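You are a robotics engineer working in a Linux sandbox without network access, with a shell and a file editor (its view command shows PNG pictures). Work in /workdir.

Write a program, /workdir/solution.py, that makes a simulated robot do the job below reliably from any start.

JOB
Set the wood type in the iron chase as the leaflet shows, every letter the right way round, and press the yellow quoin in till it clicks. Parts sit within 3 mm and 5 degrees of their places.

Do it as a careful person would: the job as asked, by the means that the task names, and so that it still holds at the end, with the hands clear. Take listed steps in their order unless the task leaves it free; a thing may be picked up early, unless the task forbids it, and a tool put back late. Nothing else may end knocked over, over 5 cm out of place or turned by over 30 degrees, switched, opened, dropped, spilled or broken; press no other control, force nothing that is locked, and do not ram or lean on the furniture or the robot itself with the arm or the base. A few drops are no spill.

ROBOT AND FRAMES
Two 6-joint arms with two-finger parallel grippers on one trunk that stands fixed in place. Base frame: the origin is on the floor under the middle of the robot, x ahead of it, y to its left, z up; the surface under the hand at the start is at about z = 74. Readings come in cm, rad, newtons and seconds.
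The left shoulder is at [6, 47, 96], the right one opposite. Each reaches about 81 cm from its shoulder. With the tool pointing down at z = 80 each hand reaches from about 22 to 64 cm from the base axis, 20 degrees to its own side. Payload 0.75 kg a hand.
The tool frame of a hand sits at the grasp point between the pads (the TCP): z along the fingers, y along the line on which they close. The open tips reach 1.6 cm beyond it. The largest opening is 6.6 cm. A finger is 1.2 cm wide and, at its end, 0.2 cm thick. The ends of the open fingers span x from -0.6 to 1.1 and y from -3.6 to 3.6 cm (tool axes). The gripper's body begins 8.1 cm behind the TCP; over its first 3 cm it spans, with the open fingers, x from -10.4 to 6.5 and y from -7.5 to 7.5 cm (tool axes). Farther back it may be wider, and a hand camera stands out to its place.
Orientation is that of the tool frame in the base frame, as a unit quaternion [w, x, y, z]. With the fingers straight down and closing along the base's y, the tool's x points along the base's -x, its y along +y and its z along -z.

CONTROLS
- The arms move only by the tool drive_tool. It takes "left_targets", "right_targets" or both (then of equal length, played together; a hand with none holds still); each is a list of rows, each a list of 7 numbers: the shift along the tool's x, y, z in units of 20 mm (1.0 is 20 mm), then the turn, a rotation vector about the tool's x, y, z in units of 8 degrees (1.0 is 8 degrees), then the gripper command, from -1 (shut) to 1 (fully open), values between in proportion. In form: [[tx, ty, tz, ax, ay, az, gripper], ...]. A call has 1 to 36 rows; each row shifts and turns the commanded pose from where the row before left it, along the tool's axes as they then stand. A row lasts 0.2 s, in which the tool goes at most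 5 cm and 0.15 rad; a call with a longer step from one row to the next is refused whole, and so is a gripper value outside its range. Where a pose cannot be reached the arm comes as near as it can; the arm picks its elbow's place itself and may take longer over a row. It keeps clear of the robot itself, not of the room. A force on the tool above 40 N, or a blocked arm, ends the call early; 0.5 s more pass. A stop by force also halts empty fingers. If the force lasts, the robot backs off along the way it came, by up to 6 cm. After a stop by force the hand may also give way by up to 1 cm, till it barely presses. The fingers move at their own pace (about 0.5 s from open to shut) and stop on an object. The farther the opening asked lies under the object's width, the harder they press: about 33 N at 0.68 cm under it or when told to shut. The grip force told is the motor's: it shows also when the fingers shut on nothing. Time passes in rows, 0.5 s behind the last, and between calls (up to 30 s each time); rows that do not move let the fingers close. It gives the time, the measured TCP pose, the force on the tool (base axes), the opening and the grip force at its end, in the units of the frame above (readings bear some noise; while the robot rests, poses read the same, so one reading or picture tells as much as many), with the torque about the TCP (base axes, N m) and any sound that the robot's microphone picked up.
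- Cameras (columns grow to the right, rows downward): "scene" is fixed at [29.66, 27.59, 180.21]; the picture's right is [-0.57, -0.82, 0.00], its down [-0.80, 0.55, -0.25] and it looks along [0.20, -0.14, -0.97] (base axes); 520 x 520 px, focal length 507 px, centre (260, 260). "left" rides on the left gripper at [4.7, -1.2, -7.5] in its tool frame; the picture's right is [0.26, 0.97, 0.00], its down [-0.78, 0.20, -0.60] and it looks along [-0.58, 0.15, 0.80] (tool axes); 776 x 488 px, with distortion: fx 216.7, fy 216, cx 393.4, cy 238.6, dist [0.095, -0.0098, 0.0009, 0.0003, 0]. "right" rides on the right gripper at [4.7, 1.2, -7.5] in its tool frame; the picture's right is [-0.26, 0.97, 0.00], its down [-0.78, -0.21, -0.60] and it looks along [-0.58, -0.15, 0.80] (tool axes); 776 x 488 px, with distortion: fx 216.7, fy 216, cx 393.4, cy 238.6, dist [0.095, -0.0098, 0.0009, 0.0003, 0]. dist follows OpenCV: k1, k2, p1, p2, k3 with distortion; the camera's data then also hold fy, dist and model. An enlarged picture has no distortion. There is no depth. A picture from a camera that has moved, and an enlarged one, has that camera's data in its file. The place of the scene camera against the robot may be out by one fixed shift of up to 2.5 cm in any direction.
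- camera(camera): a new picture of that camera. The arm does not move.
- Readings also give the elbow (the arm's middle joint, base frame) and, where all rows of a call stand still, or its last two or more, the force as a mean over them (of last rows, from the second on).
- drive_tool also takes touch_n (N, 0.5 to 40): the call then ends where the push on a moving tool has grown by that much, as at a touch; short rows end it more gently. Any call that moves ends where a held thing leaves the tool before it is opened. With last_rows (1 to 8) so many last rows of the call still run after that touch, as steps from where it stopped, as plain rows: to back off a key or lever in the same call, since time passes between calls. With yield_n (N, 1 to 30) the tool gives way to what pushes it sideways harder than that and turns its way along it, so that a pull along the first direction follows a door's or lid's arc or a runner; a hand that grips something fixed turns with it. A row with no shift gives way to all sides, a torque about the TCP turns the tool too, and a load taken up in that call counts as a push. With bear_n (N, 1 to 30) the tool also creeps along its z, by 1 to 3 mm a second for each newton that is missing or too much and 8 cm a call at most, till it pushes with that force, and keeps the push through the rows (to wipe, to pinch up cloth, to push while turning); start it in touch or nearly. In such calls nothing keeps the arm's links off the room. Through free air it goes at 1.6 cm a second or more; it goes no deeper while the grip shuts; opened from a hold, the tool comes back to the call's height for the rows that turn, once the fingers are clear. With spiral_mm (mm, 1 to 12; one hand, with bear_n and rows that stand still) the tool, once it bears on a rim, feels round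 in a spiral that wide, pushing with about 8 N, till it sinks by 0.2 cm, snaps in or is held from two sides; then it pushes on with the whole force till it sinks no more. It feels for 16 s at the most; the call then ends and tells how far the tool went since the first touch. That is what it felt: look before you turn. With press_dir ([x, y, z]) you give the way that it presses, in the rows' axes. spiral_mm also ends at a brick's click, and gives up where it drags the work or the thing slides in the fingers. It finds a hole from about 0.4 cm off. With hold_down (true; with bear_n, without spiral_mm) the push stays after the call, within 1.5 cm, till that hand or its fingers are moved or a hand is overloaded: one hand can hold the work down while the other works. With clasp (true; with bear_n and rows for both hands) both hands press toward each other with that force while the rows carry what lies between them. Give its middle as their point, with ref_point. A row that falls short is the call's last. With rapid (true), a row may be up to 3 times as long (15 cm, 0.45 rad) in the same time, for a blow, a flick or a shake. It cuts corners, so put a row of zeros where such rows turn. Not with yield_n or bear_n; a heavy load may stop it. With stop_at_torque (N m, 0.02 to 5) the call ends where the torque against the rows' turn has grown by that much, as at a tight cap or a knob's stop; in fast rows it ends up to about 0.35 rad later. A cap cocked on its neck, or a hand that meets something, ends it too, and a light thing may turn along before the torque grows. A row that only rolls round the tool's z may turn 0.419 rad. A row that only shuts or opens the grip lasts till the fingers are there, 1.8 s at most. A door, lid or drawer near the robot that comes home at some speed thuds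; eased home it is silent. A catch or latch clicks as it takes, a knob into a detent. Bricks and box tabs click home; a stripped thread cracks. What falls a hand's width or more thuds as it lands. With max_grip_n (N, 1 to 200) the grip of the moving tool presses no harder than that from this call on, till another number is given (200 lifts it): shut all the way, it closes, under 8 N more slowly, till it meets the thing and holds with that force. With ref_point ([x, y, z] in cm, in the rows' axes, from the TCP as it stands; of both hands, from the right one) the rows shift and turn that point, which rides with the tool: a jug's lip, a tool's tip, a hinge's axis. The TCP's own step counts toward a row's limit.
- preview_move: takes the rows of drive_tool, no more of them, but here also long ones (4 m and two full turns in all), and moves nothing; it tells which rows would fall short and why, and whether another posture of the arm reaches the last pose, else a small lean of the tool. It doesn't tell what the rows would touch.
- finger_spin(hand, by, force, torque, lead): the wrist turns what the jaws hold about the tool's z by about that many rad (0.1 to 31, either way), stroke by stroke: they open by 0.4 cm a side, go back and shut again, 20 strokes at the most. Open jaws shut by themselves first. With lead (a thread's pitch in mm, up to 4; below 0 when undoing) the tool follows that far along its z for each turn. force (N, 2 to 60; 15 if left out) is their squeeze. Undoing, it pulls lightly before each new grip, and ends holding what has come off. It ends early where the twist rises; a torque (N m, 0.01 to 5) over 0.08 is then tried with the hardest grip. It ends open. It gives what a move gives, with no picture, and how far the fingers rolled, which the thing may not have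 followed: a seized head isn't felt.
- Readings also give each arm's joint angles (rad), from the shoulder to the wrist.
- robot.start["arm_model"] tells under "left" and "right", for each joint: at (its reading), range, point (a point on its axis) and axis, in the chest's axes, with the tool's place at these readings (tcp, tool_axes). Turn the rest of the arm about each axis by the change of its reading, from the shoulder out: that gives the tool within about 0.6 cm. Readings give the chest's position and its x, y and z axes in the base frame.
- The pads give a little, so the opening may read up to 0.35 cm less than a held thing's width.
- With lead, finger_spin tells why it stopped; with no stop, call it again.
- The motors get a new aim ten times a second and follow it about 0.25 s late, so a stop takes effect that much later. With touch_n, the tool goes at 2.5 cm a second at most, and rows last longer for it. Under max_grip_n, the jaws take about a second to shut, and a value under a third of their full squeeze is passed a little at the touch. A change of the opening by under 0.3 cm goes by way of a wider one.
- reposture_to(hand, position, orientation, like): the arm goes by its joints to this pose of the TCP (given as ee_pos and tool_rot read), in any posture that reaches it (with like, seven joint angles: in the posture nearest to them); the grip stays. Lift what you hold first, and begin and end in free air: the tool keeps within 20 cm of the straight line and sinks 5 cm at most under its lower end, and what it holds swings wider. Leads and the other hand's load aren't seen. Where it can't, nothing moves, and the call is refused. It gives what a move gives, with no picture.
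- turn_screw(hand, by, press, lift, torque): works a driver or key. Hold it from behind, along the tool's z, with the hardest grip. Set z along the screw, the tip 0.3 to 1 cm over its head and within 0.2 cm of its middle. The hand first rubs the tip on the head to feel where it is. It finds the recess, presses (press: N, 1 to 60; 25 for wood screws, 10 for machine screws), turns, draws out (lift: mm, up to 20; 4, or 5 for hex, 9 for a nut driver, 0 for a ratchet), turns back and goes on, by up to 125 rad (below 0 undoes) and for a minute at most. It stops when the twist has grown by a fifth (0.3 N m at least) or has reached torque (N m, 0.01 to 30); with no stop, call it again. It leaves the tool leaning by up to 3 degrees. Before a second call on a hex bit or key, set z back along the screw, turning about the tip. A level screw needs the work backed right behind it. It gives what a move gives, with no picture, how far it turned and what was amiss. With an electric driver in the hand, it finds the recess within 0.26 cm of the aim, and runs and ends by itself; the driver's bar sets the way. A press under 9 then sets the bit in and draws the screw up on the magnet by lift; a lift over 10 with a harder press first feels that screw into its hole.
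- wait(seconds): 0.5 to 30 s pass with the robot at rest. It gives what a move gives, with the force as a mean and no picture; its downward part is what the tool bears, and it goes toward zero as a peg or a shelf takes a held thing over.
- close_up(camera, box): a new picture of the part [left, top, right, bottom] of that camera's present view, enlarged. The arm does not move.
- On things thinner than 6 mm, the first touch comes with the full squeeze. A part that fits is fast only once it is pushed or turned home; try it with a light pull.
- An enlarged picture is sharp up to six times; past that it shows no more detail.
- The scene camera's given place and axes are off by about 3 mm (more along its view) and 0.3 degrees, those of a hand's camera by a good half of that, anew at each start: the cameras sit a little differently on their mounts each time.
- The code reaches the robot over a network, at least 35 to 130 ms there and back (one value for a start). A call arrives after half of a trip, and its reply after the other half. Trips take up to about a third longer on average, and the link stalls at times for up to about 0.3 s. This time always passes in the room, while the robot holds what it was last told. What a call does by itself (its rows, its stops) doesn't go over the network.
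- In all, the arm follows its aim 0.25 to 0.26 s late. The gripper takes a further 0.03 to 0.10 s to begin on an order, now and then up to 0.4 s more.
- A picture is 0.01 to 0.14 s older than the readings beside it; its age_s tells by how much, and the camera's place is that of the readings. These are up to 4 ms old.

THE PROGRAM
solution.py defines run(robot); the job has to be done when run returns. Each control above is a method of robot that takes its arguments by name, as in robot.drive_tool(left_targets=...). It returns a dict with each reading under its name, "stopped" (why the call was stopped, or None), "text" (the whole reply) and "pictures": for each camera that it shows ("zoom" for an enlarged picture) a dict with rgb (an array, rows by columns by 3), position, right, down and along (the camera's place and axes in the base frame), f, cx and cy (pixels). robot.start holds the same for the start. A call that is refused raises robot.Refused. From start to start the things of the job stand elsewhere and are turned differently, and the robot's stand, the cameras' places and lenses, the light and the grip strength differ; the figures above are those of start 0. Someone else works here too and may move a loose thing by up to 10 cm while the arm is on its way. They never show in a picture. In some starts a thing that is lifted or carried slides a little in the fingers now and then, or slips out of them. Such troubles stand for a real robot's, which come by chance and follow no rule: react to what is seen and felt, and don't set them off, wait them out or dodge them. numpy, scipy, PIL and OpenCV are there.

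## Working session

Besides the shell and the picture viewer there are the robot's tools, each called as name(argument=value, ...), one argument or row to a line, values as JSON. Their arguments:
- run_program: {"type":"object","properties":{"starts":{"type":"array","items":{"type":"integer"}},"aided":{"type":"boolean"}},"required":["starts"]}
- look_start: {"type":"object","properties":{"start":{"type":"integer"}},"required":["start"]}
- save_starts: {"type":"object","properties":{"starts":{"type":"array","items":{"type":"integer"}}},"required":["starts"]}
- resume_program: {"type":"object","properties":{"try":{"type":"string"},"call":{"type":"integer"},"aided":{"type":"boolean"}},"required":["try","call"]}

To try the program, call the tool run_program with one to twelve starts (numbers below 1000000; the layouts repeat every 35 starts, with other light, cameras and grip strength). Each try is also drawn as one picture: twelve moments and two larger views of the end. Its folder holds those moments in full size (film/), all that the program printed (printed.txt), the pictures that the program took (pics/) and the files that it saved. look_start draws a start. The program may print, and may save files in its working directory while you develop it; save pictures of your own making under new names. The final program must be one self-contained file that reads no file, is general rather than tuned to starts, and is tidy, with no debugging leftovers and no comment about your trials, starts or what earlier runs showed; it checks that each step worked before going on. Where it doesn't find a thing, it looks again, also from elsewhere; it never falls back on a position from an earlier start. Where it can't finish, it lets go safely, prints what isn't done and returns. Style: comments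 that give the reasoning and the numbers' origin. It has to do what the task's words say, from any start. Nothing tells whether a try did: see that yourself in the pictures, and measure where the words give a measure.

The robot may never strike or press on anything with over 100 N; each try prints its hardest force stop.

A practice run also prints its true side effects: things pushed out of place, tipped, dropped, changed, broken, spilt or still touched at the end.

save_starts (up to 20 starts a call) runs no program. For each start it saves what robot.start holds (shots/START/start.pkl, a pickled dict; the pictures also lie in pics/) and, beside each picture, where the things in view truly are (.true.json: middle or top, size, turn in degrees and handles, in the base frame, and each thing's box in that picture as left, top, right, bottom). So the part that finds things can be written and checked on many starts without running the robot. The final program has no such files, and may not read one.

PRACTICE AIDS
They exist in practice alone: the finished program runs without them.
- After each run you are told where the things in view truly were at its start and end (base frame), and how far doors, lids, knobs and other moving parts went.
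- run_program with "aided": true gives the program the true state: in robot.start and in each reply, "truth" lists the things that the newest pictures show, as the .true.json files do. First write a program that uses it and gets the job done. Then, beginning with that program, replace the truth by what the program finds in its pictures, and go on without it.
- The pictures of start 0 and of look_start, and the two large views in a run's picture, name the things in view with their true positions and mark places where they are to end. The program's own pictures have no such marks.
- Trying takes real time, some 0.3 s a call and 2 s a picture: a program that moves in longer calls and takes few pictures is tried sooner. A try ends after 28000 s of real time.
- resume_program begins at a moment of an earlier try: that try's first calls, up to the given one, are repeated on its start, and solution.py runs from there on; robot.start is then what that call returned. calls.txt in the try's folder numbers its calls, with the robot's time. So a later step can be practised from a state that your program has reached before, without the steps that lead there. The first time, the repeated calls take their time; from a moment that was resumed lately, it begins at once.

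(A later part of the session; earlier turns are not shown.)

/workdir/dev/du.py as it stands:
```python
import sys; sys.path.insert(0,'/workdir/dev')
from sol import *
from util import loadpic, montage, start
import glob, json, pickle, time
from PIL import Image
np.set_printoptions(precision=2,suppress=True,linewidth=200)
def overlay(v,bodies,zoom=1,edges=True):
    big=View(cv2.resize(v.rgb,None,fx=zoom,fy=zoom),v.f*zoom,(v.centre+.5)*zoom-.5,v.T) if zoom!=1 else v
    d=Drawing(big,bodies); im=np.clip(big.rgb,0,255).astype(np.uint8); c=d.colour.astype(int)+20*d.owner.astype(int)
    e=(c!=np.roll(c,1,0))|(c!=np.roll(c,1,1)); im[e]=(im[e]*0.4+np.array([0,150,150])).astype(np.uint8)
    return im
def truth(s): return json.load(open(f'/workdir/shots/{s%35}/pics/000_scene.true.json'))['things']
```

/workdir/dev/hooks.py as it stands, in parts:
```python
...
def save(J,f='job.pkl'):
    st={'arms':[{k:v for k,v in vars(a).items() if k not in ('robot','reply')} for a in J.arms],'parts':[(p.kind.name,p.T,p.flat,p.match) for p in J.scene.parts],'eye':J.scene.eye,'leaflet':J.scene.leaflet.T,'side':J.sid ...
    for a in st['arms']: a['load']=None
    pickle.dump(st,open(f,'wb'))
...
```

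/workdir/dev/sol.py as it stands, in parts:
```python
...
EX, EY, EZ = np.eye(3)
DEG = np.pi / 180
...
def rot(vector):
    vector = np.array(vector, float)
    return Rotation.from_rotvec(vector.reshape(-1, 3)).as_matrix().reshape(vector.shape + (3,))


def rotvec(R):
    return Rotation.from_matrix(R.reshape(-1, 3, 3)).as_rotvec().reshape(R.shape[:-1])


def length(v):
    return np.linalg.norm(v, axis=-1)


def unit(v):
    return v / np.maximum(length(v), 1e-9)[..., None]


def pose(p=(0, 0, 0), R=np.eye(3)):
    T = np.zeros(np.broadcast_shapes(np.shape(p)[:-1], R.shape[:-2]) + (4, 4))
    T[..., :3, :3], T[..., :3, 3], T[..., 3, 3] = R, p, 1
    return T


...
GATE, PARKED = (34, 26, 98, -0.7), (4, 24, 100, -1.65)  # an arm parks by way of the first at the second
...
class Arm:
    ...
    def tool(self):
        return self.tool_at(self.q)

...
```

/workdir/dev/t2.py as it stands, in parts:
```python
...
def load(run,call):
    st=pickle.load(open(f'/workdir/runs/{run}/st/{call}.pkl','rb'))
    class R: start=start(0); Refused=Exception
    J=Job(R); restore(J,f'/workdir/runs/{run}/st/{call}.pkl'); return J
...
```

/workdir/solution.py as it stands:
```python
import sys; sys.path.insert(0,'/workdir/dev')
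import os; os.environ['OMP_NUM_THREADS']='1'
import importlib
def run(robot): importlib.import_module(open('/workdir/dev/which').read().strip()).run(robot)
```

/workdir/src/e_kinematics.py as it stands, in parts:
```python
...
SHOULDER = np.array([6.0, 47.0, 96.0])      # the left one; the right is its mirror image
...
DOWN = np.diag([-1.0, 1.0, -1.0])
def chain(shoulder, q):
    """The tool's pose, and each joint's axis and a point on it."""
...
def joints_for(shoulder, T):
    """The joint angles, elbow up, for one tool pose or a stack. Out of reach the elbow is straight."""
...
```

run_program(
  starts=[238,240,134,232,222,104,246,247,248,249],
)

```text
start 238: the program ran to its end; ended at 976 s after 503 calls; force stops 0; side effects: none; picture: runs/043_start238/film.png
truly, at the start (base frame, cm): letter m block middle [61.5, 10.7, 75.6], turned 70.0 degrees; letter e block middle [63.1, 23.9, 75.2], turned -23.0 degrees; letter r block middle [30.6, 52.7, 75.2], turned -158.0 degrees; letter r block middle [51.9, 1.9, 76.1], turned 156.0 degrees; letter y block middle [56.1, 30.7, 76.1], turned -14.0 degrees; spacing strip middle [31.5, 37.0, 75.5], turned -90.0 degrees; star ornament middle [44.7, -13.0, 76.1], turned 119.0 degrees; letter a block middle [51.0, -11.6, 76.1], turned 76.0 degrees; letter n block middle [62.7, -8.0, 75.2], turned 171.0 degrees; letter d block middle [55.5, 42.7, 76.1], turned -1.0 degrees; star ornament middle [62.4, 36.9, 75.2], turned 94.0 degrees; spacing strip middle [32.6, -17.6, 75.4], turned 103.0 degrees; letter b block middle [62.2, 17.7, 75.2], turned 101.0 degrees; letter r block middle [30.9, 2.1, 76.1], turned 10.0 degrees; letter i block middle [55.2, 50.2, 75.2], turned 141.0 degrees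; letter g block middle [29.0, 10.4, 76.1], turned -179.0 degrees
truly, at the end (base frame, cm): letter m block middle [54.1, 9.3, 76.4], turned -90.0 degrees; letter e block middle [54.1, 12.9, 76.4], turned -90.0 degrees; letter r block middle [43.9, 11.5, 76.4], turned -90.0 degrees; letter r block middle [54.1, 15.7, 76.4], turned -90.0 degrees; letter y block middle [54.1, 21.9, 76.4], turned -90.0 degrees; spacing strip middle [51.5, 15.4, 75.8], turned 90.0 degrees; star ornament middle [49.0, 21.8, 76.4], turned 90.0 degrees; letter a block middle [49.0, 12.3, 76.4], turned -90.0 degrees; letter n block middle [49.0, 15.7, 76.4], turned -90.0 degrees; letter d block middle [49.0, 18.7, 76.4], turned -90.0 degrees; star ornament middle [49.0, 8.8, 76.4], turned -90.0 degrees; spacing strip middle [46.4, 15.4, 75.8], turned 90.0 degrees; letter b block middle [43.9, 8.6, 76.4], turned -90.0 degrees; letter r block middle [54.1, 18.7, 76.4], turned -90.0 degrees; letter i block middle [43.9, 13.8, 76.4], turned 90.0 degrees; letter g block middle [43.9, 16.2, 76.4], turned -90.0 degrees
calls 503 rounds 29 cpu 60 chase [ 0.12 -0.14  0.04] ['heard: snap']
Done: the type is set and the quoin has clicked.

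start 240: the program ran to its end; ended at 5137 s after 2355 calls; force stops 0; side effects: none; picture: runs/043_start240/film.png
truly, at the start (base frame, cm): letter m block middle [46.5, -12.4, 76.1], turned 157.0 degrees; letter e block middle [35.9, 11.3, 76.1], turned 90.0 degrees; letter r block middle [58.5, 36.1, 76.1], turned -76.0 degrees; letter r block middle [53.5, -8.2, 76.1], turned -87.0 degrees; letter y block middle [35.4, -0.1, 76.1], turned 177.0 degrees; spacing strip middle [31.0, 34.2, 75.5], turned 94.0 degrees; star ornament middle [60.3, -13.0, 75.8], turned -154.0 degrees; letter a block middle [38.9, -24.1, 76.1], turned -93.0 degrees; letter n block middle [44.8, -34.4, 75.2], turned -78.0 degrees; letter d block middle [62.8, 27.6, 75.2], turned -94.0 degrees; star ornament middle [51.2, 47.1, 75.2], turned -56.0 degrees; spacing strip middle [31.0, -21.0, 75.5], turned -93.0 degrees; letter b block middle [48.5, 29.4, 76.1], turned 85.0 degrees; letter r block middle [53.5, -28.0, 75.6], turned 92.0 degrees; letter i block middle [61.3, 6.7, 74.8], turned 179.0 degrees; letter g block middle [43.2, 29.7, 76.1], turned -28.0 degrees
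truly, at the end (base frame, cm): letter m block middle [54.1, -0.7, 76.4], turned -90.0 degrees; letter e block middle [54.1, 2.9, 76.4], turned -90.0 degrees; letter r block middle [54.1, 8.7, 76.4], turned -90.0 degrees; letter r block middle [54.1, 5.7, 76.4], turned -90.0 degrees; letter y block middle [54.1, 11.9, 76.4], turned -90.0 degrees; spacing strip middle [46.4, 5.4, 75.8], turned -90.0 degrees; star ornament middle [49.0, -1.2, 76.4], turned 180.0 degrees; letter a block middle [49.0, 2.3, 76.4], turned -90.0 degrees; letter n block middle [49.0, 5.7, 76.4], turned 90.0 degrees; letter d block middle [49.0, 8.8, 76.4], turned -90.0 degrees; star ornament middle [49.0, 11.9, 76.4], turned 90.0 degrees; spacing strip middle [51.5, 5.3, 75.8], turned -90.0 degrees; letter b block middle [43.8, -1.4, 76.4], turned -90.0 degrees; letter r block middle [43.8, 1.8, 76.4], turned -90.0 degrees; letter i block middle [45.6, 19.2, 75.7], turned -2.0 degrees; letter g block middle [43.2, 29.7, 76.1], turned -28.0 degrees
Setback: I isn't where it was
Setback: I isn't where it was
Setback: I isn't where it was
Setback: I isn't where it was
Setback: the fingers closed on nothing at I
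Setback: the fingers closed on nothing at I
Setback: I isn't where it was
Setback: I isn't where it was
Setback: I isn't where it was
Setback: I isn't where it was
Setback: I isn't where it was
Setback: I isn't where it was
Setback: I isn't where it was
Setback: I isn't where it was
Setback: I isn't where it was
Setback: I doesn't keep its place
Setback: I isn't where it was
Setback: I isn't where it was
Setback: I isn't where it was
Setback: I doesn't keep its place
Setback: I isn't where it was
Setback: I isn't where it was
Setback: I isn't where it was
Setback: I isn't where it was
Setback: I isn't where it was
Setback: I isn't where it was
Giving up: too many steps have failed
calls 2355 rounds 90 cpu 1306 chase [ 0.08 -0.07 -0.08] []
Not done: I (step 6 of the leaflet) isn't seen at its place; G (step 6 of the leaflet) isn't seen at its place; H (step 6 of the leaflet) isn't seen at its place; T (step 6 of the leaflet) isn't seen at its place; quoin (step 7 of the leaflet) isn't seen at its place; the quoin hasn't clicked

start 134: the program ran to its end; ended at 906 s after 467 calls; force stops 0; side effects: none; picture: runs/043_start134/film.png
truly, at the start (base frame, cm): letter m block middle [57.9, -31.2, 75.2], turned 144.0 degrees; letter e block middle [51.6, -39.2, 76.1], turned -50.0 degrees; letter r block middle [58.2, -9.7, 75.2], turned 134.0 degrees; letter r block middle [55.5, -23.8, 75.8], turned 155.0 degrees; letter y block middle [34.2, 17.0, 76.1], turned -161.0 degrees; spacing strip middle [28.7, 14.8, 75.5], turned 87.0 degrees; star ornament middle [35.1, -25.4, 76.1], turned -154.0 degrees; letter a block middle [48.9, -45.8, 75.2], turned -167.0 degrees; letter n block middle [47.9, -33.9, 76.1], turned -86.0 degrees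; letter d block middle [53.6, 8.8, 76.1], turned 163.0 degrees; star ornament middle [40.9, 5.5, 76.1], turned -15.0 degrees; spacing strip middle [28.8, -29.0, 75.5], turned -85.0 degrees; letter b block middle [47.6, 5.7, 76.1], turned -88.0 degrees; letter r block middle [41.1, -46.1, 75.2], turned -84.0 degrees; letter i block middle [40.3, 21.1, 76.1], turned 177.0 degrees; letter g block middle [49.2, 30.9, 75.2], turned 76.0 degrees
truly, at the end (base frame, cm): letter m block middle [49.1, -15.4, 76.4], turned -90.0 degrees; letter e block middle [49.1, -11.8, 76.4], turned -90.0 degrees; letter r block middle [49.1, -5.9, 76.4], turned -90.0 degrees; letter r block middle [49.1, -8.9, 76.4], turned -90.0 degrees; letter y block middle [49.1, -2.8, 76.4], turned -90.0 degrees; spacing strip middle [41.4, -9.3, 75.8], turned 90.0 degrees; star ornament middle [44.0, -15.8, 76.4], turned 0.0 degrees; letter a block middle [44.0, -12.3, 76.4], turned -90.0 degrees; letter n block middle [44.0, -8.9, 76.4], turned -90.0 degrees; letter d block middle [44.0, -5.9, 76.4], turned -90.0 degrees; star ornament middle [44.0, -2.8, 76.4], turned -90.0 degrees; spacing strip middle [46.5, -9.3, 75.8], turned 90.0 degrees; letter b block middle [38.9, -16.1, 76.4], turned -90.0 degrees; letter r block middle [38.9, -13.2, 76.4], turned -90.0 degrees; letter i block middle [38.9, -10.9, 76.4], turned -90.0 degrees; letter g block middle [38.9, -8.5, 76.4], turned -90.0 degrees
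calls 467 rounds 27 cpu 58 chase [0.11 0.11 0.03] ['heard: snap']
Done: the type is set and the quoin has clicked.

start 232: the program ran to its end; ended at 1200 s after 605 calls; force stops 0; side effects: none; picture: runs/043_start232/film.png
truly, at the start (base frame, cm): letter m block middle [54.8, -25.4, 76.1], turned -17.0 degrees; letter e block middle [49.6, -21.6, 76.1], turned 179.0 degrees; letter r block middle [61.4, 5.8, 75.6], turned -13.0 degrees; letter r block middle [37.6, -21.8, 76.1], turned -91.0 degrees; letter y block middle [65.4, 30.8, 75.2], turned -46.0 degrees; spacing strip middle [31.2, 32.7, 75.5], turned 73.0 degrees; star ornament middle [37.5, -10.5, 76.1], turned -82.0 degrees; letter a block middle [57.4, -16.8, 76.1], turned -12.0 degrees; letter n block middle [45.0, -7.7, 76.1], turned 28.0 degrees; letter d block middle [46.7, 45.2, 75.2], turned -158.0 degrees; star ornament middle [53.3, 31.8, 76.1], turned 79.0 degrees; spacing strip middle [31.0, -22.6, 75.5], turned -105.0 degrees; letter b block middle [47.5, 39.5, 75.6], turned -51.0 degrees; letter r block middle [52.2, -10.6, 76.1], turned 79.0 degrees; letter i block middle [39.7, 29.2, 76.1], turned 51.0 degrees; letter g block middle [40.3, 36.4, 76.1], turned -140.0 degrees
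truly, at the end (base frame, cm): letter m block middle [54.1, -0.7, 76.4], turned -90.0 degrees; letter e block middle [54.1, 2.9, 76.4], turned -90.0 degrees; letter r block middle [54.1, 5.7, 76.4], turned -90.0 degrees; letter r block middle [43.9, 1.5, 76.4], turned -90.0 degrees; letter y block middle [54.1, 11.9, 76.4], turned -90.0 degrees; spacing strip middle [51.5, 5.3, 75.8], turned 90.0 degrees; star ornament middle [49.0, -1.2, 76.4], turned -90.0 degrees; letter a block middle [49.0, 2.3, 76.4], turned -90.0 degrees; letter n block middle [49.0, 5.7, 76.4], turned 90.0 degrees; letter d block middle [49.0, 8.7, 76.4], turned -90.0 degrees; star ornament middle [49.0, 11.8, 76.4], turned -180.0 degrees; spacing strip middle [46.4, 5.3, 75.8], turned -90.0 degrees; letter b block middle [43.9, -1.4, 76.4], turned -90.0 degrees; letter r block middle [54.1, 8.7, 76.4], turned -90.0 degrees; letter i block middle [43.9, 3.8, 76.4], turned 90.0 degrees; letter g block middle [43.9, 6.2, 76.4], turned -90.0 degrees
Setback: something has been moved near B
calls 605 rounds 34 cpu 99 chase [ 0.13 -0.09 -0.  ] ['heard: snap']
Done: the type is set and the quoin has clicked.

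start 222: the program ran to its end; ended at 1410 s after 692 calls; force stops 0; side effects: none; picture: runs/043_start222/film.png
truly, at the start (base frame, cm): letter m block middle [56.3, -6.9, 76.1], turned 101.0 degrees; letter e block middle [46.1, -23.3, 75.6], turned 175.0 degrees; letter r block middle [46.4, 49.7, 75.2], turned -172.0 degrees; letter r block middle [38.4, -7.0, 76.1], turned -146.0 degrees; letter y block middle [52.2, 38.3, 76.1], turned -142.0 degrees; spacing strip middle [31.5, 32.0, 75.5], turned -90.0 degrees; star ornament middle [60.3, -17.5, 75.8], turned 14.0 degrees; letter a block middle [53.1, -19.0, 76.1], turned 173.0 degrees; letter n block middle [47.9, -3.3, 76.1], turned 8.0 degrees; letter d block middle [59.1, 41.6, 76.1], turned 143.0 degrees; star ornament middle [37.9, 50.7, 75.2], turned -115.0 degrees; spacing strip middle [35.6, -21.6, 75.5], turned -157.0 degrees; letter b block middle [52.2, 44.9, 75.2], turned 116.0 degrees; letter r block middle [62.9, 15.5, 75.2], turned -142.0 degrees; letter i block middle [62.5, 22.0, 75.2], turned -71.0 degrees; letter g block middle [37.8, 32.1, 76.1], turned -29.0 degrees
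truly, at the end (base frame, cm): letter m block middle [54.2, 4.3, 76.4], turned -90.0 degrees; letter e block middle [54.2, 7.8, 76.4], turned -90.0 degrees; letter r block middle [44.0, 6.5, 76.4], turned -90.0 degrees; letter r block middle [54.2, 13.7, 76.4], turned -90.0 degrees; letter y block middle [54.2, 16.9, 76.4], turned -90.0 degrees; spacing strip middle [51.7, 10.3, 75.8], turned 90.0 degrees; star ornament middle [49.1, 3.8, 76.4], turned 90.0 degrees; letter a block middle [49.1, 7.3, 76.4], turned -90.0 degrees; letter n block middle [49.1, 10.7, 76.4], turned -90.0 degrees; letter d block middle [49.1, 13.7, 76.4], turned -90.0 degrees; star ornament middle [49.1, 16.8, 76.4], turned 0.0 degrees; spacing strip middle [46.6, 10.3, 75.8], turned 90.0 degrees; letter b block middle [44.0, 3.5, 76.4], turned -90.0 degrees; letter r block middle [54.2, 10.7, 76.4], turned -90.0 degrees; letter i block middle [44.0, 8.8, 76.4], turned -90.0 degrees; letter g block middle [44.0, 11.1, 76.4], turned -90.0 degrees
Setback: something has been moved near E
calls 692 rounds 37 cpu 124 chase [ 0.23 -0.13  0.19] ['heard: snap']
Done: the type is set and the quoin has clicked.

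start 104: the program ran to its end; ended at 1021 s after 530 calls; force stops 0; side effects: none; picture: runs/043_start104/film.png
truly, at the start (base frame, cm): letter m block middle [61.0, -11.6, 75.7], turned -49.0 degrees; letter e block middle [49.4, -1.3, 76.1], turned 177.0 degrees; letter r block middle [57.3, 28.6, 76.1], turned -163.0 degrees; letter r block middle [29.2, 13.2, 76.1], turned -1.0 degrees; letter y block middle [36.9, 34.7, 76.1], turned -98.0 degrees; spacing strip middle [31.5, 37.0, 75.5], turned -90.0 degrees; star ornament middle [44.6, -2.9, 76.1], turned 17.0 degrees; letter a block middle [41.2, -21.6, 75.2], turned 108.0 degrees; letter n block middle [49.2, -19.0, 75.2], turned -38.0 degrees; letter d block middle [42.5, 43.7, 76.1], turned 50.0 degrees; star ornament middle [62.4, 38.2, 75.2], turned -173.0 degrees; spacing strip middle [30.2, -17.3, 75.4], turned -86.0 degrees; letter b block middle [52.9, 44.6, 76.1], turned -53.0 degrees; letter r block middle [62.9, 23.2, 75.2], turned -5.0 degrees; letter i block middle [38.5, -0.1, 76.1], turned -93.0 degrees; letter g block middle [37.0, 28.6, 76.1], turned -156.0 degrees
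truly, at the end (base frame, cm): letter m block middle [54.1, 9.3, 76.4], turned -90.0 degrees; letter e block middle [54.1, 12.9, 76.4], turned -90.0 degrees; letter r block middle [54.1, 15.7, 76.4], turned -90.0 degrees; letter r block middle [43.9, 11.5, 76.4], turned -90.0 degrees; letter y block middle [54.1, 22.0, 76.4], turned -90.0 degrees; spacing strip middle [51.5, 15.4, 75.8], turned 90.0 degrees; star ornament middle [49.0, 8.8, 76.4], turned 90.0 degrees; letter a block middle [49.0, 12.3, 76.4], turned -90.0 degrees; letter n block middle [49.0, 15.7, 76.4], turned 90.0 degrees; letter d block middle [49.0, 18.7, 76.4], turned -90.0 degrees; star ornament middle [49.0, 21.8, 76.4], turned 0.0 degrees; spacing strip middle [46.4, 15.5, 75.8], turned -90.0 degrees; letter b block middle [43.9, 8.6, 76.4], turned -90.0 degrees; letter r block middle [54.1, 18.7, 76.4], turned -90.0 degrees; letter i block middle [43.9, 13.8, 76.4], turned 90.0 degrees; letter g block middle [43.9, 16.2, 76.4], turned -90.0 degrees
Setback: the fingers didn't get down beside H
calls 530 rounds 32 cpu 76 chase [ 0.13 -0.16  0.13] ['heard: snap']
Done: the type is set and the quoin has clicked.

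start 246: the program ran to its end; ended at 1207 s after 618 calls; force stops 0; side effects: none; picture: runs/043_start246/film.png
truly, at the start (base frame, cm): letter m block middle [50.5, -33.8, 75.2], turned 23.0 degrees; letter e block middle [45.2, -18.3, 76.1], turned 3.0 degrees; letter r block middle [61.4, -1.2, 75.6], turned -80.0 degrees; letter r block middle [50.1, -20.1, 76.1], turned 63.0 degrees; letter y block middle [50.6, 44.8, 75.2], turned 73.0 degrees; spacing strip middle [30.5, 34.5, 75.5], turned -92.0 degrees; star ornament middle [58.7, -19.4, 76.1], turned -120.0 degrees; letter a block middle [58.7, -25.1, 76.1], turned -179.0 degrees; letter n block middle [40.8, -9.8, 76.1], turned 174.0 degrees; letter d block middle [43.4, 44.9, 75.2], turned 57.0 degrees; star ornament middle [58.2, 25.9, 76.1], turned 20.0 degrees; spacing strip middle [33.7, -19.8, 75.5], turned 94.0 degrees; letter b block middle [30.4, -8.0, 76.1], turned -28.0 degrees; letter r block middle [64.2, -17.4, 75.2], turned -178.0 degrees; letter i block middle [42.8, 21.8, 76.1], turned -102.0 degrees; letter g block middle [36.8, 32.4, 76.1], turned -82.0 degrees
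truly, at the end (base frame, cm): letter m block middle [54.1, -0.7, 76.4], turned -90.0 degrees; letter e block middle [54.1, 2.8, 76.4], turned -90.0 degrees; letter r block middle [54.1, 5.7, 76.4], turned -90.0 degrees; letter r block middle [54.1, 8.7, 76.4], turned -90.0 degrees; letter y block middle [54.1, 11.9, 76.4], turned -90.0 degrees; spacing strip middle [46.5, 5.3, 75.8], turned -90.0 degrees; star ornament middle [49.0, 11.9, 76.4], turned 90.0 degrees; letter a block middle [49.0, 2.3, 76.4], turned -90.0 degrees; letter n block middle [49.0, 5.7, 76.4], turned -90.0 degrees; letter d block middle [49.0, 8.7, 76.4], turned -90.0 degrees; star ornament middle [49.0, -1.2, 76.4], turned 90.0 degrees; spacing strip middle [51.6, 5.3, 75.8], turned -90.0 degrees; letter b block middle [43.9, -1.5, 76.4], turned -90.0 degrees; letter r block middle [43.9, 1.5, 76.4], turned -90.0 degrees; letter i block middle [43.9, 3.8, 76.4], turned 90.0 degrees; letter g block middle [43.9, 6.2, 76.4], turned -90.0 degrees
Setback: H isn't where it was
calls 618 rounds 36 cpu 71 chase [ 0.18 -0.2  -0.03] ['heard: snap']
Done: the type is set and the quoin has clicked.

start 247: the program ran to its end; ended at 1148 s after 552 calls; force stops 0; side effects: none; picture: runs/043_start247/film.png
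truly, at the start (base frame, cm): letter m block middle [46.1, -18.5, 76.1], turned -1.0 degrees; letter e block middle [37.2, -25.2, 76.1], turned 125.0 degrees; letter r block middle [44.4, 19.5, 76.1], turned 29.0 degrees; letter r block middle [54.8, -15.3, 76.1], turned 88.0 degrees; letter y block middle [55.3, 30.8, 76.1], turned 11.0 degrees; spacing strip middle [31.5, 27.0, 75.5], turned -90.0 degrees; star ornament middle [39.1, -9.9, 76.1], turned 60.0 degrees; letter a block middle [60.9, -5.9, 75.7], turned 81.0 degrees; letter n block middle [50.7, -34.8, 75.2], turned 105.0 degrees; letter d block middle [63.9, 10.4, 75.2], turned -1.0 degrees; star ornament middle [63.1, 31.4, 75.2], turned 69.0 degrees; spacing strip middle [31.5, -16.0, 75.5], turned -90.0 degrees; letter b block middle [30.5, 44.3, 75.2], turned -92.0 degrees; letter r block middle [50.2, -28.6, 75.2], turned 63.0 degrees; letter i block middle [48.6, 44.9, 75.2], turned 138.0 degrees; letter g block middle [62.1, 22.1, 75.2], turned -2.0 degrees
truly, at the end (base frame, cm): letter m block middle [54.2, -0.8, 76.4], turned -90.0 degrees; letter e block middle [54.2, 2.7, 76.4], turned -90.0 degrees; letter r block middle [54.2, 5.6, 76.4], turned -90.0 degrees; letter r block middle [54.2, 8.6, 76.4], turned -90.0 degrees; letter y block middle [54.2, 11.8, 76.4], turned -90.0 degrees; spacing strip middle [51.6, 5.2, 75.8], turned 90.0 degrees; star ornament middle [49.1, -1.3, 76.4], turned 0.0 degrees; letter a block middle [49.1, 2.2, 76.4], turned -90.0 degrees; letter n block middle [49.1, 5.6, 76.4], turned -90.0 degrees; letter d block middle [49.1, 8.6, 76.4], turned -90.0 degrees; star ornament middle [49.1, 11.8, 76.4], turned 0.0 degrees; spacing strip middle [46.5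, 5.2, 75.8], turned -90.0 degrees; letter b block middle [44.0, -1.5, 76.4], turned -90.0 degrees; letter r block middle [44.0, 1.4, 76.4], turned -90.0 degrees; letter i block middle [44.0, 3.7, 76.4], turned -90.0 degrees; letter g block middle [44.0, 6.1, 76.4], turned -90.0 degrees
calls 552 rounds 28 cpu 60 chase [ 0.24 -0.26 -0.2 ] ['heard: snap']
Done: the type is set and the quoin has clicked.

start 248: the program ran to its end; ended at 1003 s after 517 calls; force stops 0; side effects: none; picture: runs/043_start248/film.png
truly, at the start (base frame, cm): letter m block middle [38.0, -20.3, 76.1], turned -113.0 degrees; letter e block middle [38.5, -9.7, 76.1], turned -93.0 degrees; letter r block middle [51.4, 34.4, 76.1], turned 49.0 degrees; letter r block middle [48.0, -17.5, 76.1], turned 76.0 degrees; letter y block middle [33.7, 21.6, 76.1], turned -93.0 degrees; spacing strip middle [37.6, 34.7, 75.5], turned 173.0 degrees; star ornament middle [56.9, -20.9, 76.1], turned 118.0 degrees; letter a block middle [63.6, 14.0, 75.2], turned -131.0 degrees; letter n block middle [61.9, -13.4, 75.2], turned -21.0 degrees; letter d block middle [41.1, 45.8, 75.2], turned -122.0 degrees; star ornament middle [58.4, 32.1, 76.1], turned -87.0 degrees; spacing strip middle [31.5, -16.0, 75.5], turned -90.0 degrees; letter b block middle [40.9, 28.5, 76.1], turned 134.0 degrees; letter r block middle [36.9, -14.0, 76.1], turned -90.0 degrees; letter i block middle [51.1, 26.7, 76.1], turned 96.0 degrees; letter g block middle [58.6, 26.5, 76.1], turned 138.0 degrees
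truly, at the end (base frame, cm): letter m block middle [54.0, -0.6, 76.4], turned -90.0 degrees; letter e block middle [54.0, 2.9, 76.4], turned -90.0 degrees; letter r block middle [43.8, 1.6, 76.4], turned -90.0 degrees; letter r block middle [54.0, 8.8, 76.4], turned -90.0 degrees; letter y block middle [54.0, 12.0, 76.4], turned -90.0 degrees; spacing strip middle [46.4, 5.4, 75.8], turned -90.0 degrees; star ornament middle [48.9, -1.1, 76.4], turned -180.0 degrees; letter a block middle [48.9, 2.4, 76.4], turned -90.0 degrees; letter n block middle [48.9, 5.8, 76.4], turned 90.0 degrees; letter d block middle [48.9, 8.8, 76.4], turned -90.0 degrees; star ornament middle [48.9, 11.9, 76.4], turned -90.0 degrees; spacing strip middle [51.5, 5.4, 75.8], turned -90.0 degrees; letter b block middle [43.8, -1.4, 76.4], turned -90.0 degrees; letter r block middle [54.0, 5.8, 76.4], turned -90.0 degrees; letter i block middle [43.8, 3.9, 76.4], turned -90.0 degrees; letter g block middle [43.8, 6.2, 76.4], turned -90.0 degrees
Setback: R isn't where it was
calls 517 rounds 29 cpu 64 chase [ 0.1  -0.09  0.02] ['heard: snap']
Done: the type is set and the quoin has clicked.

start 249: the program ran to its end; ended at 1095 s after 566 calls; force stops 0; side effects: none; picture: runs/043_start249/film.png
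truly, at the start (base frame, cm): letter m block middle [57.3, -9.6, 76.1], turned 153.0 degrees; letter e block middle [44.4, 19.3, 76.1], turned 44.0 degrees; letter r block middle [46.1, 33.4, 76.1], turned -37.0 degrees; letter r block middle [63.0, 3.5, 75.2], turned 162.0 degrees; letter y block middle [63.1, 20.8, 75.2], turned 84.0 degrees; spacing strip middle [57.8, 36.8, 75.5], turned -168.0 degrees; star ornament middle [53.2, -27.3, 75.9], turned 152.0 degrees; letter a block middle [63.0, -19.5, 75.2], turned -96.0 degrees; letter n block middle [36.6, -7.6, 76.1], turned -77.0 degrees; letter d block middle [56.8, 18.4, 76.1], turned -87.0 degrees; star ornament middle [29.6, 31.2, 76.1], turned 4.0 degrees; spacing strip middle [34.4, -33.0, 74.6], turned -157.0 degrees; letter b block middle [35.6, 22.4, 76.1], turned 43.0 degrees; letter r block middle [31.8, -16.9, 76.1], turned -30.0 degrees; letter i block middle [61.6, 25.4, 74.8], turned -140.0 degrees; letter g block middle [29.8, 22.6, 76.1], turned -90.0 degrees
truly, at the end (base frame, cm): letter m block middle [54.1, -0.7, 76.4], turned -90.0 degrees; letter e block middle [54.1, 2.8, 76.4], turned -90.0 degrees; letter r block middle [43.9, 1.5, 76.4], turned -90.0 degrees; letter r block middle [54.1, 5.7, 76.4], turned -90.0 degrees; letter y block middle [54.1, 11.9, 76.4], turned -90.0 degrees; spacing strip middle [51.6, 5.3, 75.8], turned -90.0 degrees; star ornament middle [49.0, 11.8, 76.4], turned 0.0 degrees; letter a block middle [49.0, 2.3, 76.4], turned -90.0 degrees; letter n block middle [49.0, 5.7, 76.4], turned -90.0 degrees; letter d block middle [49.0, 8.7, 76.4], turned -90.0 degrees; star ornament middle [49.0, -1.2, 76.4], turned 180.0 degrees; spacing strip middle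 [46.5, 5.3, 75.8], turned 90.0 degrees; letter b block middle [43.9, -1.5, 76.4], turned -90.0 degrees; letter r block middle [54.1, 8.7, 76.4], turned -90.0 degrees; letter i block middle [43.9, 3.8, 76.4], turned 90.0 degrees; letter g block middle [43.9, 6.1, 76.4], turned -90.0 degrees
calls 566 rounds 33 cpu 76 chase [ 0.16 -0.19 -0.03] ['heard: snap']
Done: the type is set and the quoin has clicked.
```

```bash
cd /workdir; cp dev/final_041.py solution.py; n=$(grep -n "fetch ('I'" runs/043_start240/log.txt | head -1 | cut -d: -f1); sed -n "$n,\$p" runs/043_start240/log.txt | grep -E " I\(|grasp cost|way |!!|grip 0" | grep -v -E "poses|FORGET|take|detect" | sed -E 's/ ch \[[^]]*\] corr [0-9.]+ [0-9.]+//; s/ +/ /g' | uniq -f1 | cut -c1-130 | head -70
```

```text
 852 grasp cost 11.7 l w 3.6084538049075996 tip [-0. -0.29 0. ] lean 31
 863 look 126 l ok 0.97/113 1.00/73 I(13.11 1.25 -0.10 y-91.2 t90.0) 1.00
 863 grasp cost 10.4 l w 3.3999999999999995 tip [-0. -0.18 -0. ] lean 40
 867 grip 0.00 gap 3.27
 870 look 127 l ok 1.00/113 0.99/78 I(12.88 1.64 3.03 y-91.3 t91.7~) 1.00
 870 way True 1 [-2.5 13.5 0.92] [-2.5 13.5 0.92]
 874 look 128 l ok 0.95/268 1.00/53 I(-2.08 12.84 5.37 y-29.9 t91.2~) 1.00
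 874 way True 1 [-2.5 13.5 0.92] [-2.5 13.5 0.92]
 881 look 129 l ok 0.88/268 1.00/63 I(-2.42 13.59 0.80 y-29.9 t90.0) 1.00
 881 grasp cost 2.3 l w 3.4 tip [0. 0. 0.51] lean 53
 887 look 130 l ok 0.77/154 0.85/359 I(-2.41 13.65 0.86 y-30.0 t94.2) 0.00 LOST
 887 !! Setback I isn't where it was #522
 967 REREAD I(-2.41 13.66 0.79 y149.8 t87.7) 0.8533333333333334 -> I(-2.22 13.41 1.52 y-32.2 t82.3~) 0.8658536585365854
 967 look 145 l ok 0.97/435 1.00/130 I(-2.22 13.41 1.52 y-32.2 t82.3~) 0.87
 968 grasp cost 2.0 l w 3.4 tip [0. 0. 0.56] lean 39
 971 look 146 l ok 1.00/222 0.92/290 I(-2.27 13.64 1.18 y-27.8 t93.3~) 0.00 LOST
 971 !! Setback I isn't where it was #565
1061 REREAD I(-2.40 13.61 0.86 y-30.2 t90.0) 0.9571428571428572 -> I(-2.41 13.60 0.88 y-30.1 t91.5~) 0.9583333333333334
1061 look 163 l ok 0.98/372 0.79/122 I(-2.39 13.62 0.80 y-30.1 t90.0) 0.96
1061 grasp cost 2.3 l w 3.4 tip [0. 0. 0.6] lean 40
1065 look 164 l ok 1.00/233 0.88/271 I(-2.38 13.62 0.94 y-29.7 t96.0) 0.00 LOST
1065 !! Setback I isn't where it was #612
1194 look 189 l ok 0.99/481 1.00/287 I(-2.38 13.60 0.80 y149.9 t90.0) 0.95
1195 grasp cost 2.3 l w 3.4 tip [0. 0. 0.51] lean 53
1201 look 190 l ok 0.78/153 0.87/382 I(-2.40 13.64 0.81 y150.2 t93.1) 0.00 LOST
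1201 !! Setback I isn't where it was #688
1286 look 206 l ok 0.90/400 0.92/575 I(-2.43 13.64 0.84 y149.6 t91.2) 0.00 LOST
1295 look 208 l ok 0.99/370 0.78/120 I(-2.41 13.62 0.80 y149.9 t90.0) 0.92
1319 look 211 l ok 0.90/339 0.93/467 *(0.96 6.43 1.30 y179.9 t0.0) 0.86 I(-1.20 4.94 1.10 y90.6 t90.0) 0.57
1336 grasp cost 17.7 l w 3.9457556189588483 tip [ 0.08 0.79 -0.39] lean 36
1341 look 217 l ok 0.91/136 0.91/92 I(-1.39 4.93 1.10 y90.2 t90.0) 0.06
1342 grasp cost 16.9 l w 3.9457556189588483 tip [ 0.08 0.79 -0.39] lean 36
1348 grip 0.00 gap 0.01
1348 !! Setback the fingers closed on nothing at I #769
1376 look 220 r ok 0.94/204 0.94/217 *(0.96 6.41 1.30 y179.7 t0.0) 0.99 I(-1.69 5.87 1.51 y94.4 t79.7~) 0.79
1392 grasp cost 14.2 l w 3.6614407587121742 tip [0.13 0.72 0.13] lean 30
1400 look 226 l ok 0.83/108 0.95/131 I(-1.83 6.18 1.55 y96.4 t78.1~) 0.57
1400 grasp cost 12.7 l w 3.6681169910902565 tip [0.1 0.64 0.14] lean 20
1403 grip 0.00 gap 0.00
1403 !! Setback the fingers closed on nothing at I #804
1428 look 229 l ok 0.91/433 0.99/338 *(0.94 6.47 1.30 y179.9 t0.0) 0.96 I(-1.83 6.18 1.55 y96.4 t78.1~) 0.00 LOST
1501 look 243 l NO 0.00/0 0.00/0 I(32.07 16.02 0.72 y75.8 t31.0~) 0.03 LOST
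1520 look 247 l NO 0.00/0 0.00/0 I(29.95 11.87 1.04 y-63.1 t101.4~) 0.00 LOST
1564 REREAD I(-2.37 13.64 0.87 y150.1 t90.8) 0.8450704225352113 -> I(-2.37 13.64 0.87 y-29.9 t90.9~) 0.8873239436619719
1564 look 255 l ok 0.94/313 0.87/253 I(-2.39 13.63 0.80 y-30.1 t90.0) 0.89
1608 look 266 l ok 0.96/413 0.95/123 I(-2.40 13.60 0.80 y-29.8 t90.0) 0.90
1608 grasp cost 2.3 l w 3.4 tip [0. 0. 0.51] lean 53
1615 look 267 l ok 0.73/193 0.84/398 I(-2.39 13.63 0.79 y-29.7 t92.1) 0.00 LOST
1615 !! Setback I isn't where it was #918
1659 look 276 l NO 0.00/0 0.00/0 I(32.11 16.05 0.71 y75.6 t31.8~) 0.00 LOST
1713 look 286 l ok 0.94/317 0.88/262 I(-2.41 13.65 0.80 y150.0 t90.0) 0.89
1742 look 289 l ok 0.96/404 0.85/454 *(0.92 6.48 1.30 y-180.0 t0.0) 0.85 I(-1.44 4.69 1.10 y89.9 t90.0) 0.52
1756 grasp cost 17.7 l w 3.945756246650678 tip [ 0.08 0.79 -0.39] lean 36
1761 look 295 l ok 0.97/72 0.94/347 I(-1.35 4.69 1.10 y89.9 t90.0) 0.40 LOST
1761 !! Setback I isn't where it was #996
1801 look 304 l NO 0.00/0 0.00/0 I(32.13 16.06 0.70 y74.9 t31.3~) 0.11 LOST
1818 look 308 l NO 0.00/0 0.00/0 I(30.82 24.70 0.74 y82.8 t23.8~) 0.40 LOST
1846 look 315 l ok 0.97/307 0.97/202 I(-2.39 13.65 0.80 y149.8 t90.0) 0.89
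1867 look 318 r ok 0.81/523 0.99/229 *(0.97 6.35 1.30 y179.8 t0.0) 0.95 I(-1.36 4.99 1.48 y88.7 t95.2~) 0.90
1880 grasp cost 14.1 l w 3.6366576779259936 tip [ 0.11 0.77 -0.47] lean 40
1888 look 324 l ok 0.82/139 0.91/111 I(-1.32 4.97 1.43 y88.5 t95.3~) 0.42 LOST
1888 !! Setback I isn't where it was #1079
1966 REREAD I(-2.43 13.65 0.86 y149.4 t90.9) 0.8351648351648352 -> I(-2.42 13.64 0.84 y149.6 t90.7~) 0.8409090909090909
1966 look 340 l ok 0.85/429 0.83/377 I(-2.41 13.64 0.80 y149.7 t90.0) 0.84
1967 grasp cost 2.3 l w 3.4 tip [0. 0. 0.51] lean 53
1970 look 341 l ok 0.77/163 0.84/399 I(-2.39 13.68 0.81 y150.3 t92.5) 0.00 LOST
1970 !! Setback I isn't where it was #1125
2024 look 351 l NO 0.00/0 0.00/0 I(29.34 12.35 1.11 y-54.5 t103.9~) 0.00 LOST
2060 REREAD I(-2.41 13.65 0.90 y149.5 t91.4) 0.7808219178082192 -> I(-2.39 13.64 0.83 y150.4 t93.7~) 0.958904109589041
2060 look 359 l ok 0.86/439 0.92/614 I(-2.40 13.61 0.80 y150.4 t90.0) 0.96
```

```bash
cd /workdir; python3 - <<'E'
from PIL import Image, ImageDraw
ns=[130,146,164,206,210,211,217,243]
o=Image.new('RGB',(1600,2*252))
for k,n in enumerate(ns):
    im=Image.open('runs/043_start240/ov/%03d.jpg'%n).resize((400,252),Image.LANCZOS); ImageDraw.Draw(im).text((3,3),str(n),fill=(255,255,0)); o.paste(im,((k%4)*400,(k//4)*252))
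o.save('/tmp/a.png')
E
n=$(grep -n "look 208 " runs/043_start240/log.txt | cut -d: -f1); sed -n "$n,+12p" runs/043_start240/log.txt | grep -v poses| sed -E 's/ ch \[[^]]*\] corr [0-9.]+ [0-9.]+//; s/ +/ /g' | cut -c1-200
```

```text
1295 look 208 l ok 0.99/370 0.78/120 I(-2.41 13.62 0.80 y149.9 t90.0) 0.92
1304 survey 19 missing [] st:98/0 M:65/0 *:88/0 A:78/0 N:63/0 G:87/86 R:92/0 R:73/0 T:82/80 D:76/0 B:78/0 Y:93/0 H:80/29 E:67/0 qu:96/0 st:83/0 R:73/0 *:98/0 I:91/0
1304 > inspect ['strip', 'M', '*', 'A', 'N', 'R', 'R', 'D', 'B', 'Y', 'H', 'E', 'quoin', 'strip', 'R', '*', 'I'] #744
1312 look 209 l ok 0.83/493 1.00/440 st(3.54 -0.11 0.87 y179.8 t0.0) 0.88 A(0.65 -3.60 0.87 y-2.3 t5.2~) 0.71 N(0.64 -0.09 0.81 y178.9 t2.7~) 0.65 R(6.08 3.22 1.30 y0.3 t0.0) 0.89 D(0.93 3.24 1.30 y0.
1316 look 210 l ok 0.92/487 1.00/358 M(6.05 -6.29 1.30 y-0.0 t0.0) 0.80
1319 look 211 l ok 0.90/339 0.93/467 *(0.96 6.43 1.30 y179.9 t0.0) 0.86 I(-1.20 4.94 1.10 y90.6 t90.0) 0.57
1324 look 212 l ok 0.90/342 0.98/382 R(-4.19 -3.70 1.30 y0.3 t0.0) 0.75 B(-4.18 -6.92 1.30 y0.7 t0.0) 0.68 st(-1.58 -0.16 0.88 y179.8 t0.0) 0.78
1328 look 213 l ok 0.92/450 0.98/500 Y(6.07 6.46 1.30 y0.0 t0.0) 0.92
1330 look 214 l ok 0.96/326 1.00/26 H(-13.19 -14.43 1.00 y146.8 t0.0) 0.83
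1333 look 215 l ok 0.86/334 0.84/74 qu(-16.54 0.04 0.55 y0.1 t0.0) 0.94
1335 look 216 l ok 0.85/501 1.00/192 *(0.94 -6.64 1.30 y0.1 t0.0) 0.98
1335 > fetch ('I', True) #761
```

View /tmp/a.png

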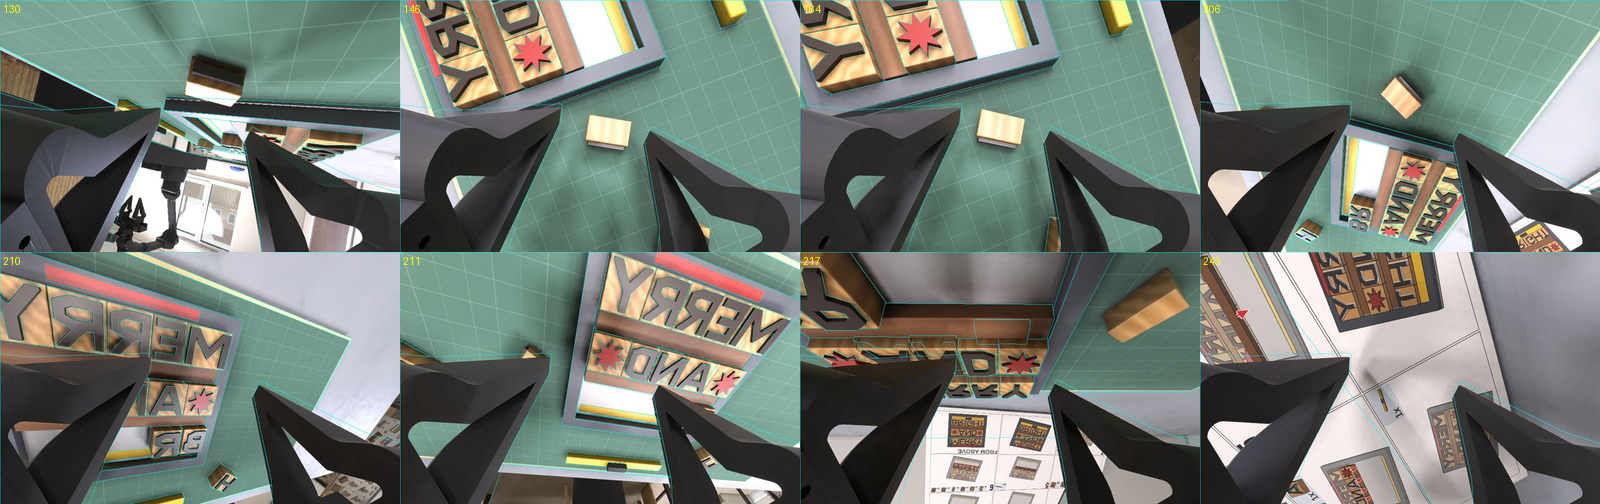

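```bash
cd /workdir; cat src/e_kinematics.py | sed -n 5,34p; cat > /tmp/pk.py <<'E'
import sys; sys.path.insert(0,'/workdir/dev')
from du import *
cams={}
for d in glob.glob('/workdir/runs/0*_start*'):
    s=int(d.split('start')[-1])
    if s in cams: continue
    f=glob.glob(d+'/pics/*scene.json')
    if f: cams[s]=np.array(json.load(open(f[0]))['position'])
pickle.dump(cams,open('/tmp/cams.pkl','wb'))
print(len(cams))
pts=np.array([(x,y,75) for x in np.linspace(28,66,10) for y in np.linspace(-45,45,19)])
def hidden(eye,side,park):
    sh=SHOULDER*(1,side,1); x,y,z,h=park
    q=joints_for(sh,pose((x,y*side,z),rot(EZ*h*side)@DOWN)); tool,axes,p=chain(sh,q)
    p=np.vstack([p,tool[:3,3]]); balls=np.vstack([np.linspace(a,b,6) for a,b in zip(p,p[1:])])
    rays=unit(pts-eye); d=length(np.cross(rays[:,None],balls-eye))
    return (d.min(1)<6).mean()
P=[PARKED,(28,55,98,0.35),(24,62,98,0.7)]
rows=[]
for s,e in cams.items():
    for side in (1,-1): rows.append((hidden(e,side,P[0]),s,side,e,[round(hidden(e,side,p),2) for p in P]))
rows.sort(key=lambda r:-r[0])
for r in rows[:14]: print(r[1:])
print(np.percentile([r[0] for r in rows],[50,75,90,95]))
for d in ('043_start240','042_start240','039_start134','043_start246'):
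    st=pickle.load(open(glob.glob('/workdir/runs/%s/st/*.pkl'%d)[0],'rb')); print(d,st['leaflet'][:2,3],rotvec(st['leaflet'][:3,:3])[2]/DEG)
for d in glob.glob('/workdir/runs/0[23]*_start*'):
    if int(d.split('start')[-1])%35==30 and glob.glob(d+'/st/*.pkl'):
        st=pickle.load(open(glob.glob(d+'/st/*.pkl')[0],'rb')); print(d[-12:],st['leaflet'][:2,3],rotvec(st['leaflet'][:3,:3])[2]/DEG)
E
python3 /tmp/pk.py
```

```text
# ======================================================================================

SHOULDER = np.array([6.0, 47.0, 96.0])      # the left one; the right is its mirror image
UPPER_ARM, FOREARM, HAND_LENGTH = np.array([5.955, 0, 30.0]), 30.0, 19.98
JOINT_AXES = np.array([EZ, EY, EY, EZ, EY, EZ])
LINKS = np.array([0 * EZ, UPPER_ARM, FOREARM * EZ, 0 * EZ, 0 * EZ, HAND_LENGTH * EZ])
# The joints' ranges, less a margin for errors; a nearly straight elbow or wrist is hard to steer.
LOWEST, HIGHEST = np.array([-2.9, -1.7, 0.42, -1.4, 0.2, -2.92]), np.array([2.9, 1.17, 2.62, 1.4, 1.7, 2.92])
STRAIGHT_ELBOW = 0.3
TRUNK_X, TRUNK_Z = 18.5, 86.5               # 1 cm farther from the robot's stand than preview_move allows
DOWN = np.diag([-1.0, 1.0, -1.0])


def chain(shoulder, q):
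    """The tool's pose, and each joint's axis and a point on it."""
    R, p, axes, points = np.eye(3), shoulder, [], []
    for turn, axis, link in zip(rot(JOINT_AXES * q[:, None]), JOINT_AXES, LINKS):
        axes.append(R @ axis)
        points.append(p)
        R = R @ turn
        p = p + R @ link
    return pose(p, R), np.array(axes), np.array(points)


def joints_for(shoulder, T):
    """The joint angles, elbow up, for one tool pose or a stack. Out of reach the elbow is straight."""
    wrist = T[..., :3, 3] - T[..., :3, 2] * HAND_LENGTH - shoulder
    upper, kink = length(UPPER_ARM), np.arctan2(UPPER_ARM[0], UPPER_ARM[2])
    bend = np.arccos(np.clip((length(wrist) ** 2 - upper ** 2 - FOREARM ** 2) / (2 * upper * FOREARM), -1, 1))
    heading = np.arctan2(wrist[..., 1], wrist[..., 0])
86
(240, -1, array([-15.76, -43.72, 138.85]), [np.float64(0.86), np.float64(0.22), np.float64(0.27)])
(239, 1, array([-14.23,  37.64, 145.61]), [np.float64(0.65), np.float64(0.03), np.float64(0.09)])
(232, -1, array([-32.35, -97.51, 187.49]), [np.float64(0.36), np.float64(0.43), np.float64(0.44)])
(119, -1, array([-40.55, -86.27, 206.11]), [np.float64(0.26), np.float64(0.27), np.float64(0.24)])
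(103, 1, array([-24.11,  66.48, 186.15]), [np.float64(0.22), np.float64(0.21), np.float64(0.18)])
(110, -1, array([-19.62, -96.79, 205.21]), [np.float64(0.06), np.float64(0.25), np.float64(0.18)])
(55, -1, array([-20.27, -84.59, 218.53]), [np.float64(0.03), np.float64(0.15), np.float64(0.09)])
(223, -1, array([-11.59, -48.26, 190.86]), [np.float64(0.02), np.float64(0.03), np.float64(0.02)])
(26, 1, array([  1.88, -89.61, 223.96]), [np.float64(0.0), np.float64(0.0), np.float64(0.0)])
(26, -1, array([  1.88, -89.61, 223.96]), [np.float64(0.0), np.float64(0.1), np.float64(0.03)])
(14, 1, array([  8.25, -38.66, 204.63]), [np.float64(0.0), np.float64(0.0), np.float64(0.0)])
(14, -1, array([  8.25, -38.66, 204.63]), [np.float64(0.0), np.float64(0.0), np.float64(0.0)])
(104, 1, array([ 14.5 ,  78.18, 139.49]), [np.float64(0.0), np.float64(0.87), np.float64(0.61)])
(104, -1, array([ 14.5 ,  78.18, 139.49]), [np.float64(0.0), np.float64(0.0), np.float64(0.0)])
[0. 0. 0. 0.]
043_start240 [ 22.5  -20.75] 17.0
042_start240 [ 21.75 -20.75] 17.0
039_start134 [23.75 -4.5 ] 9.999999999999998
043_start246 [19.75  6.25] 4.0
```

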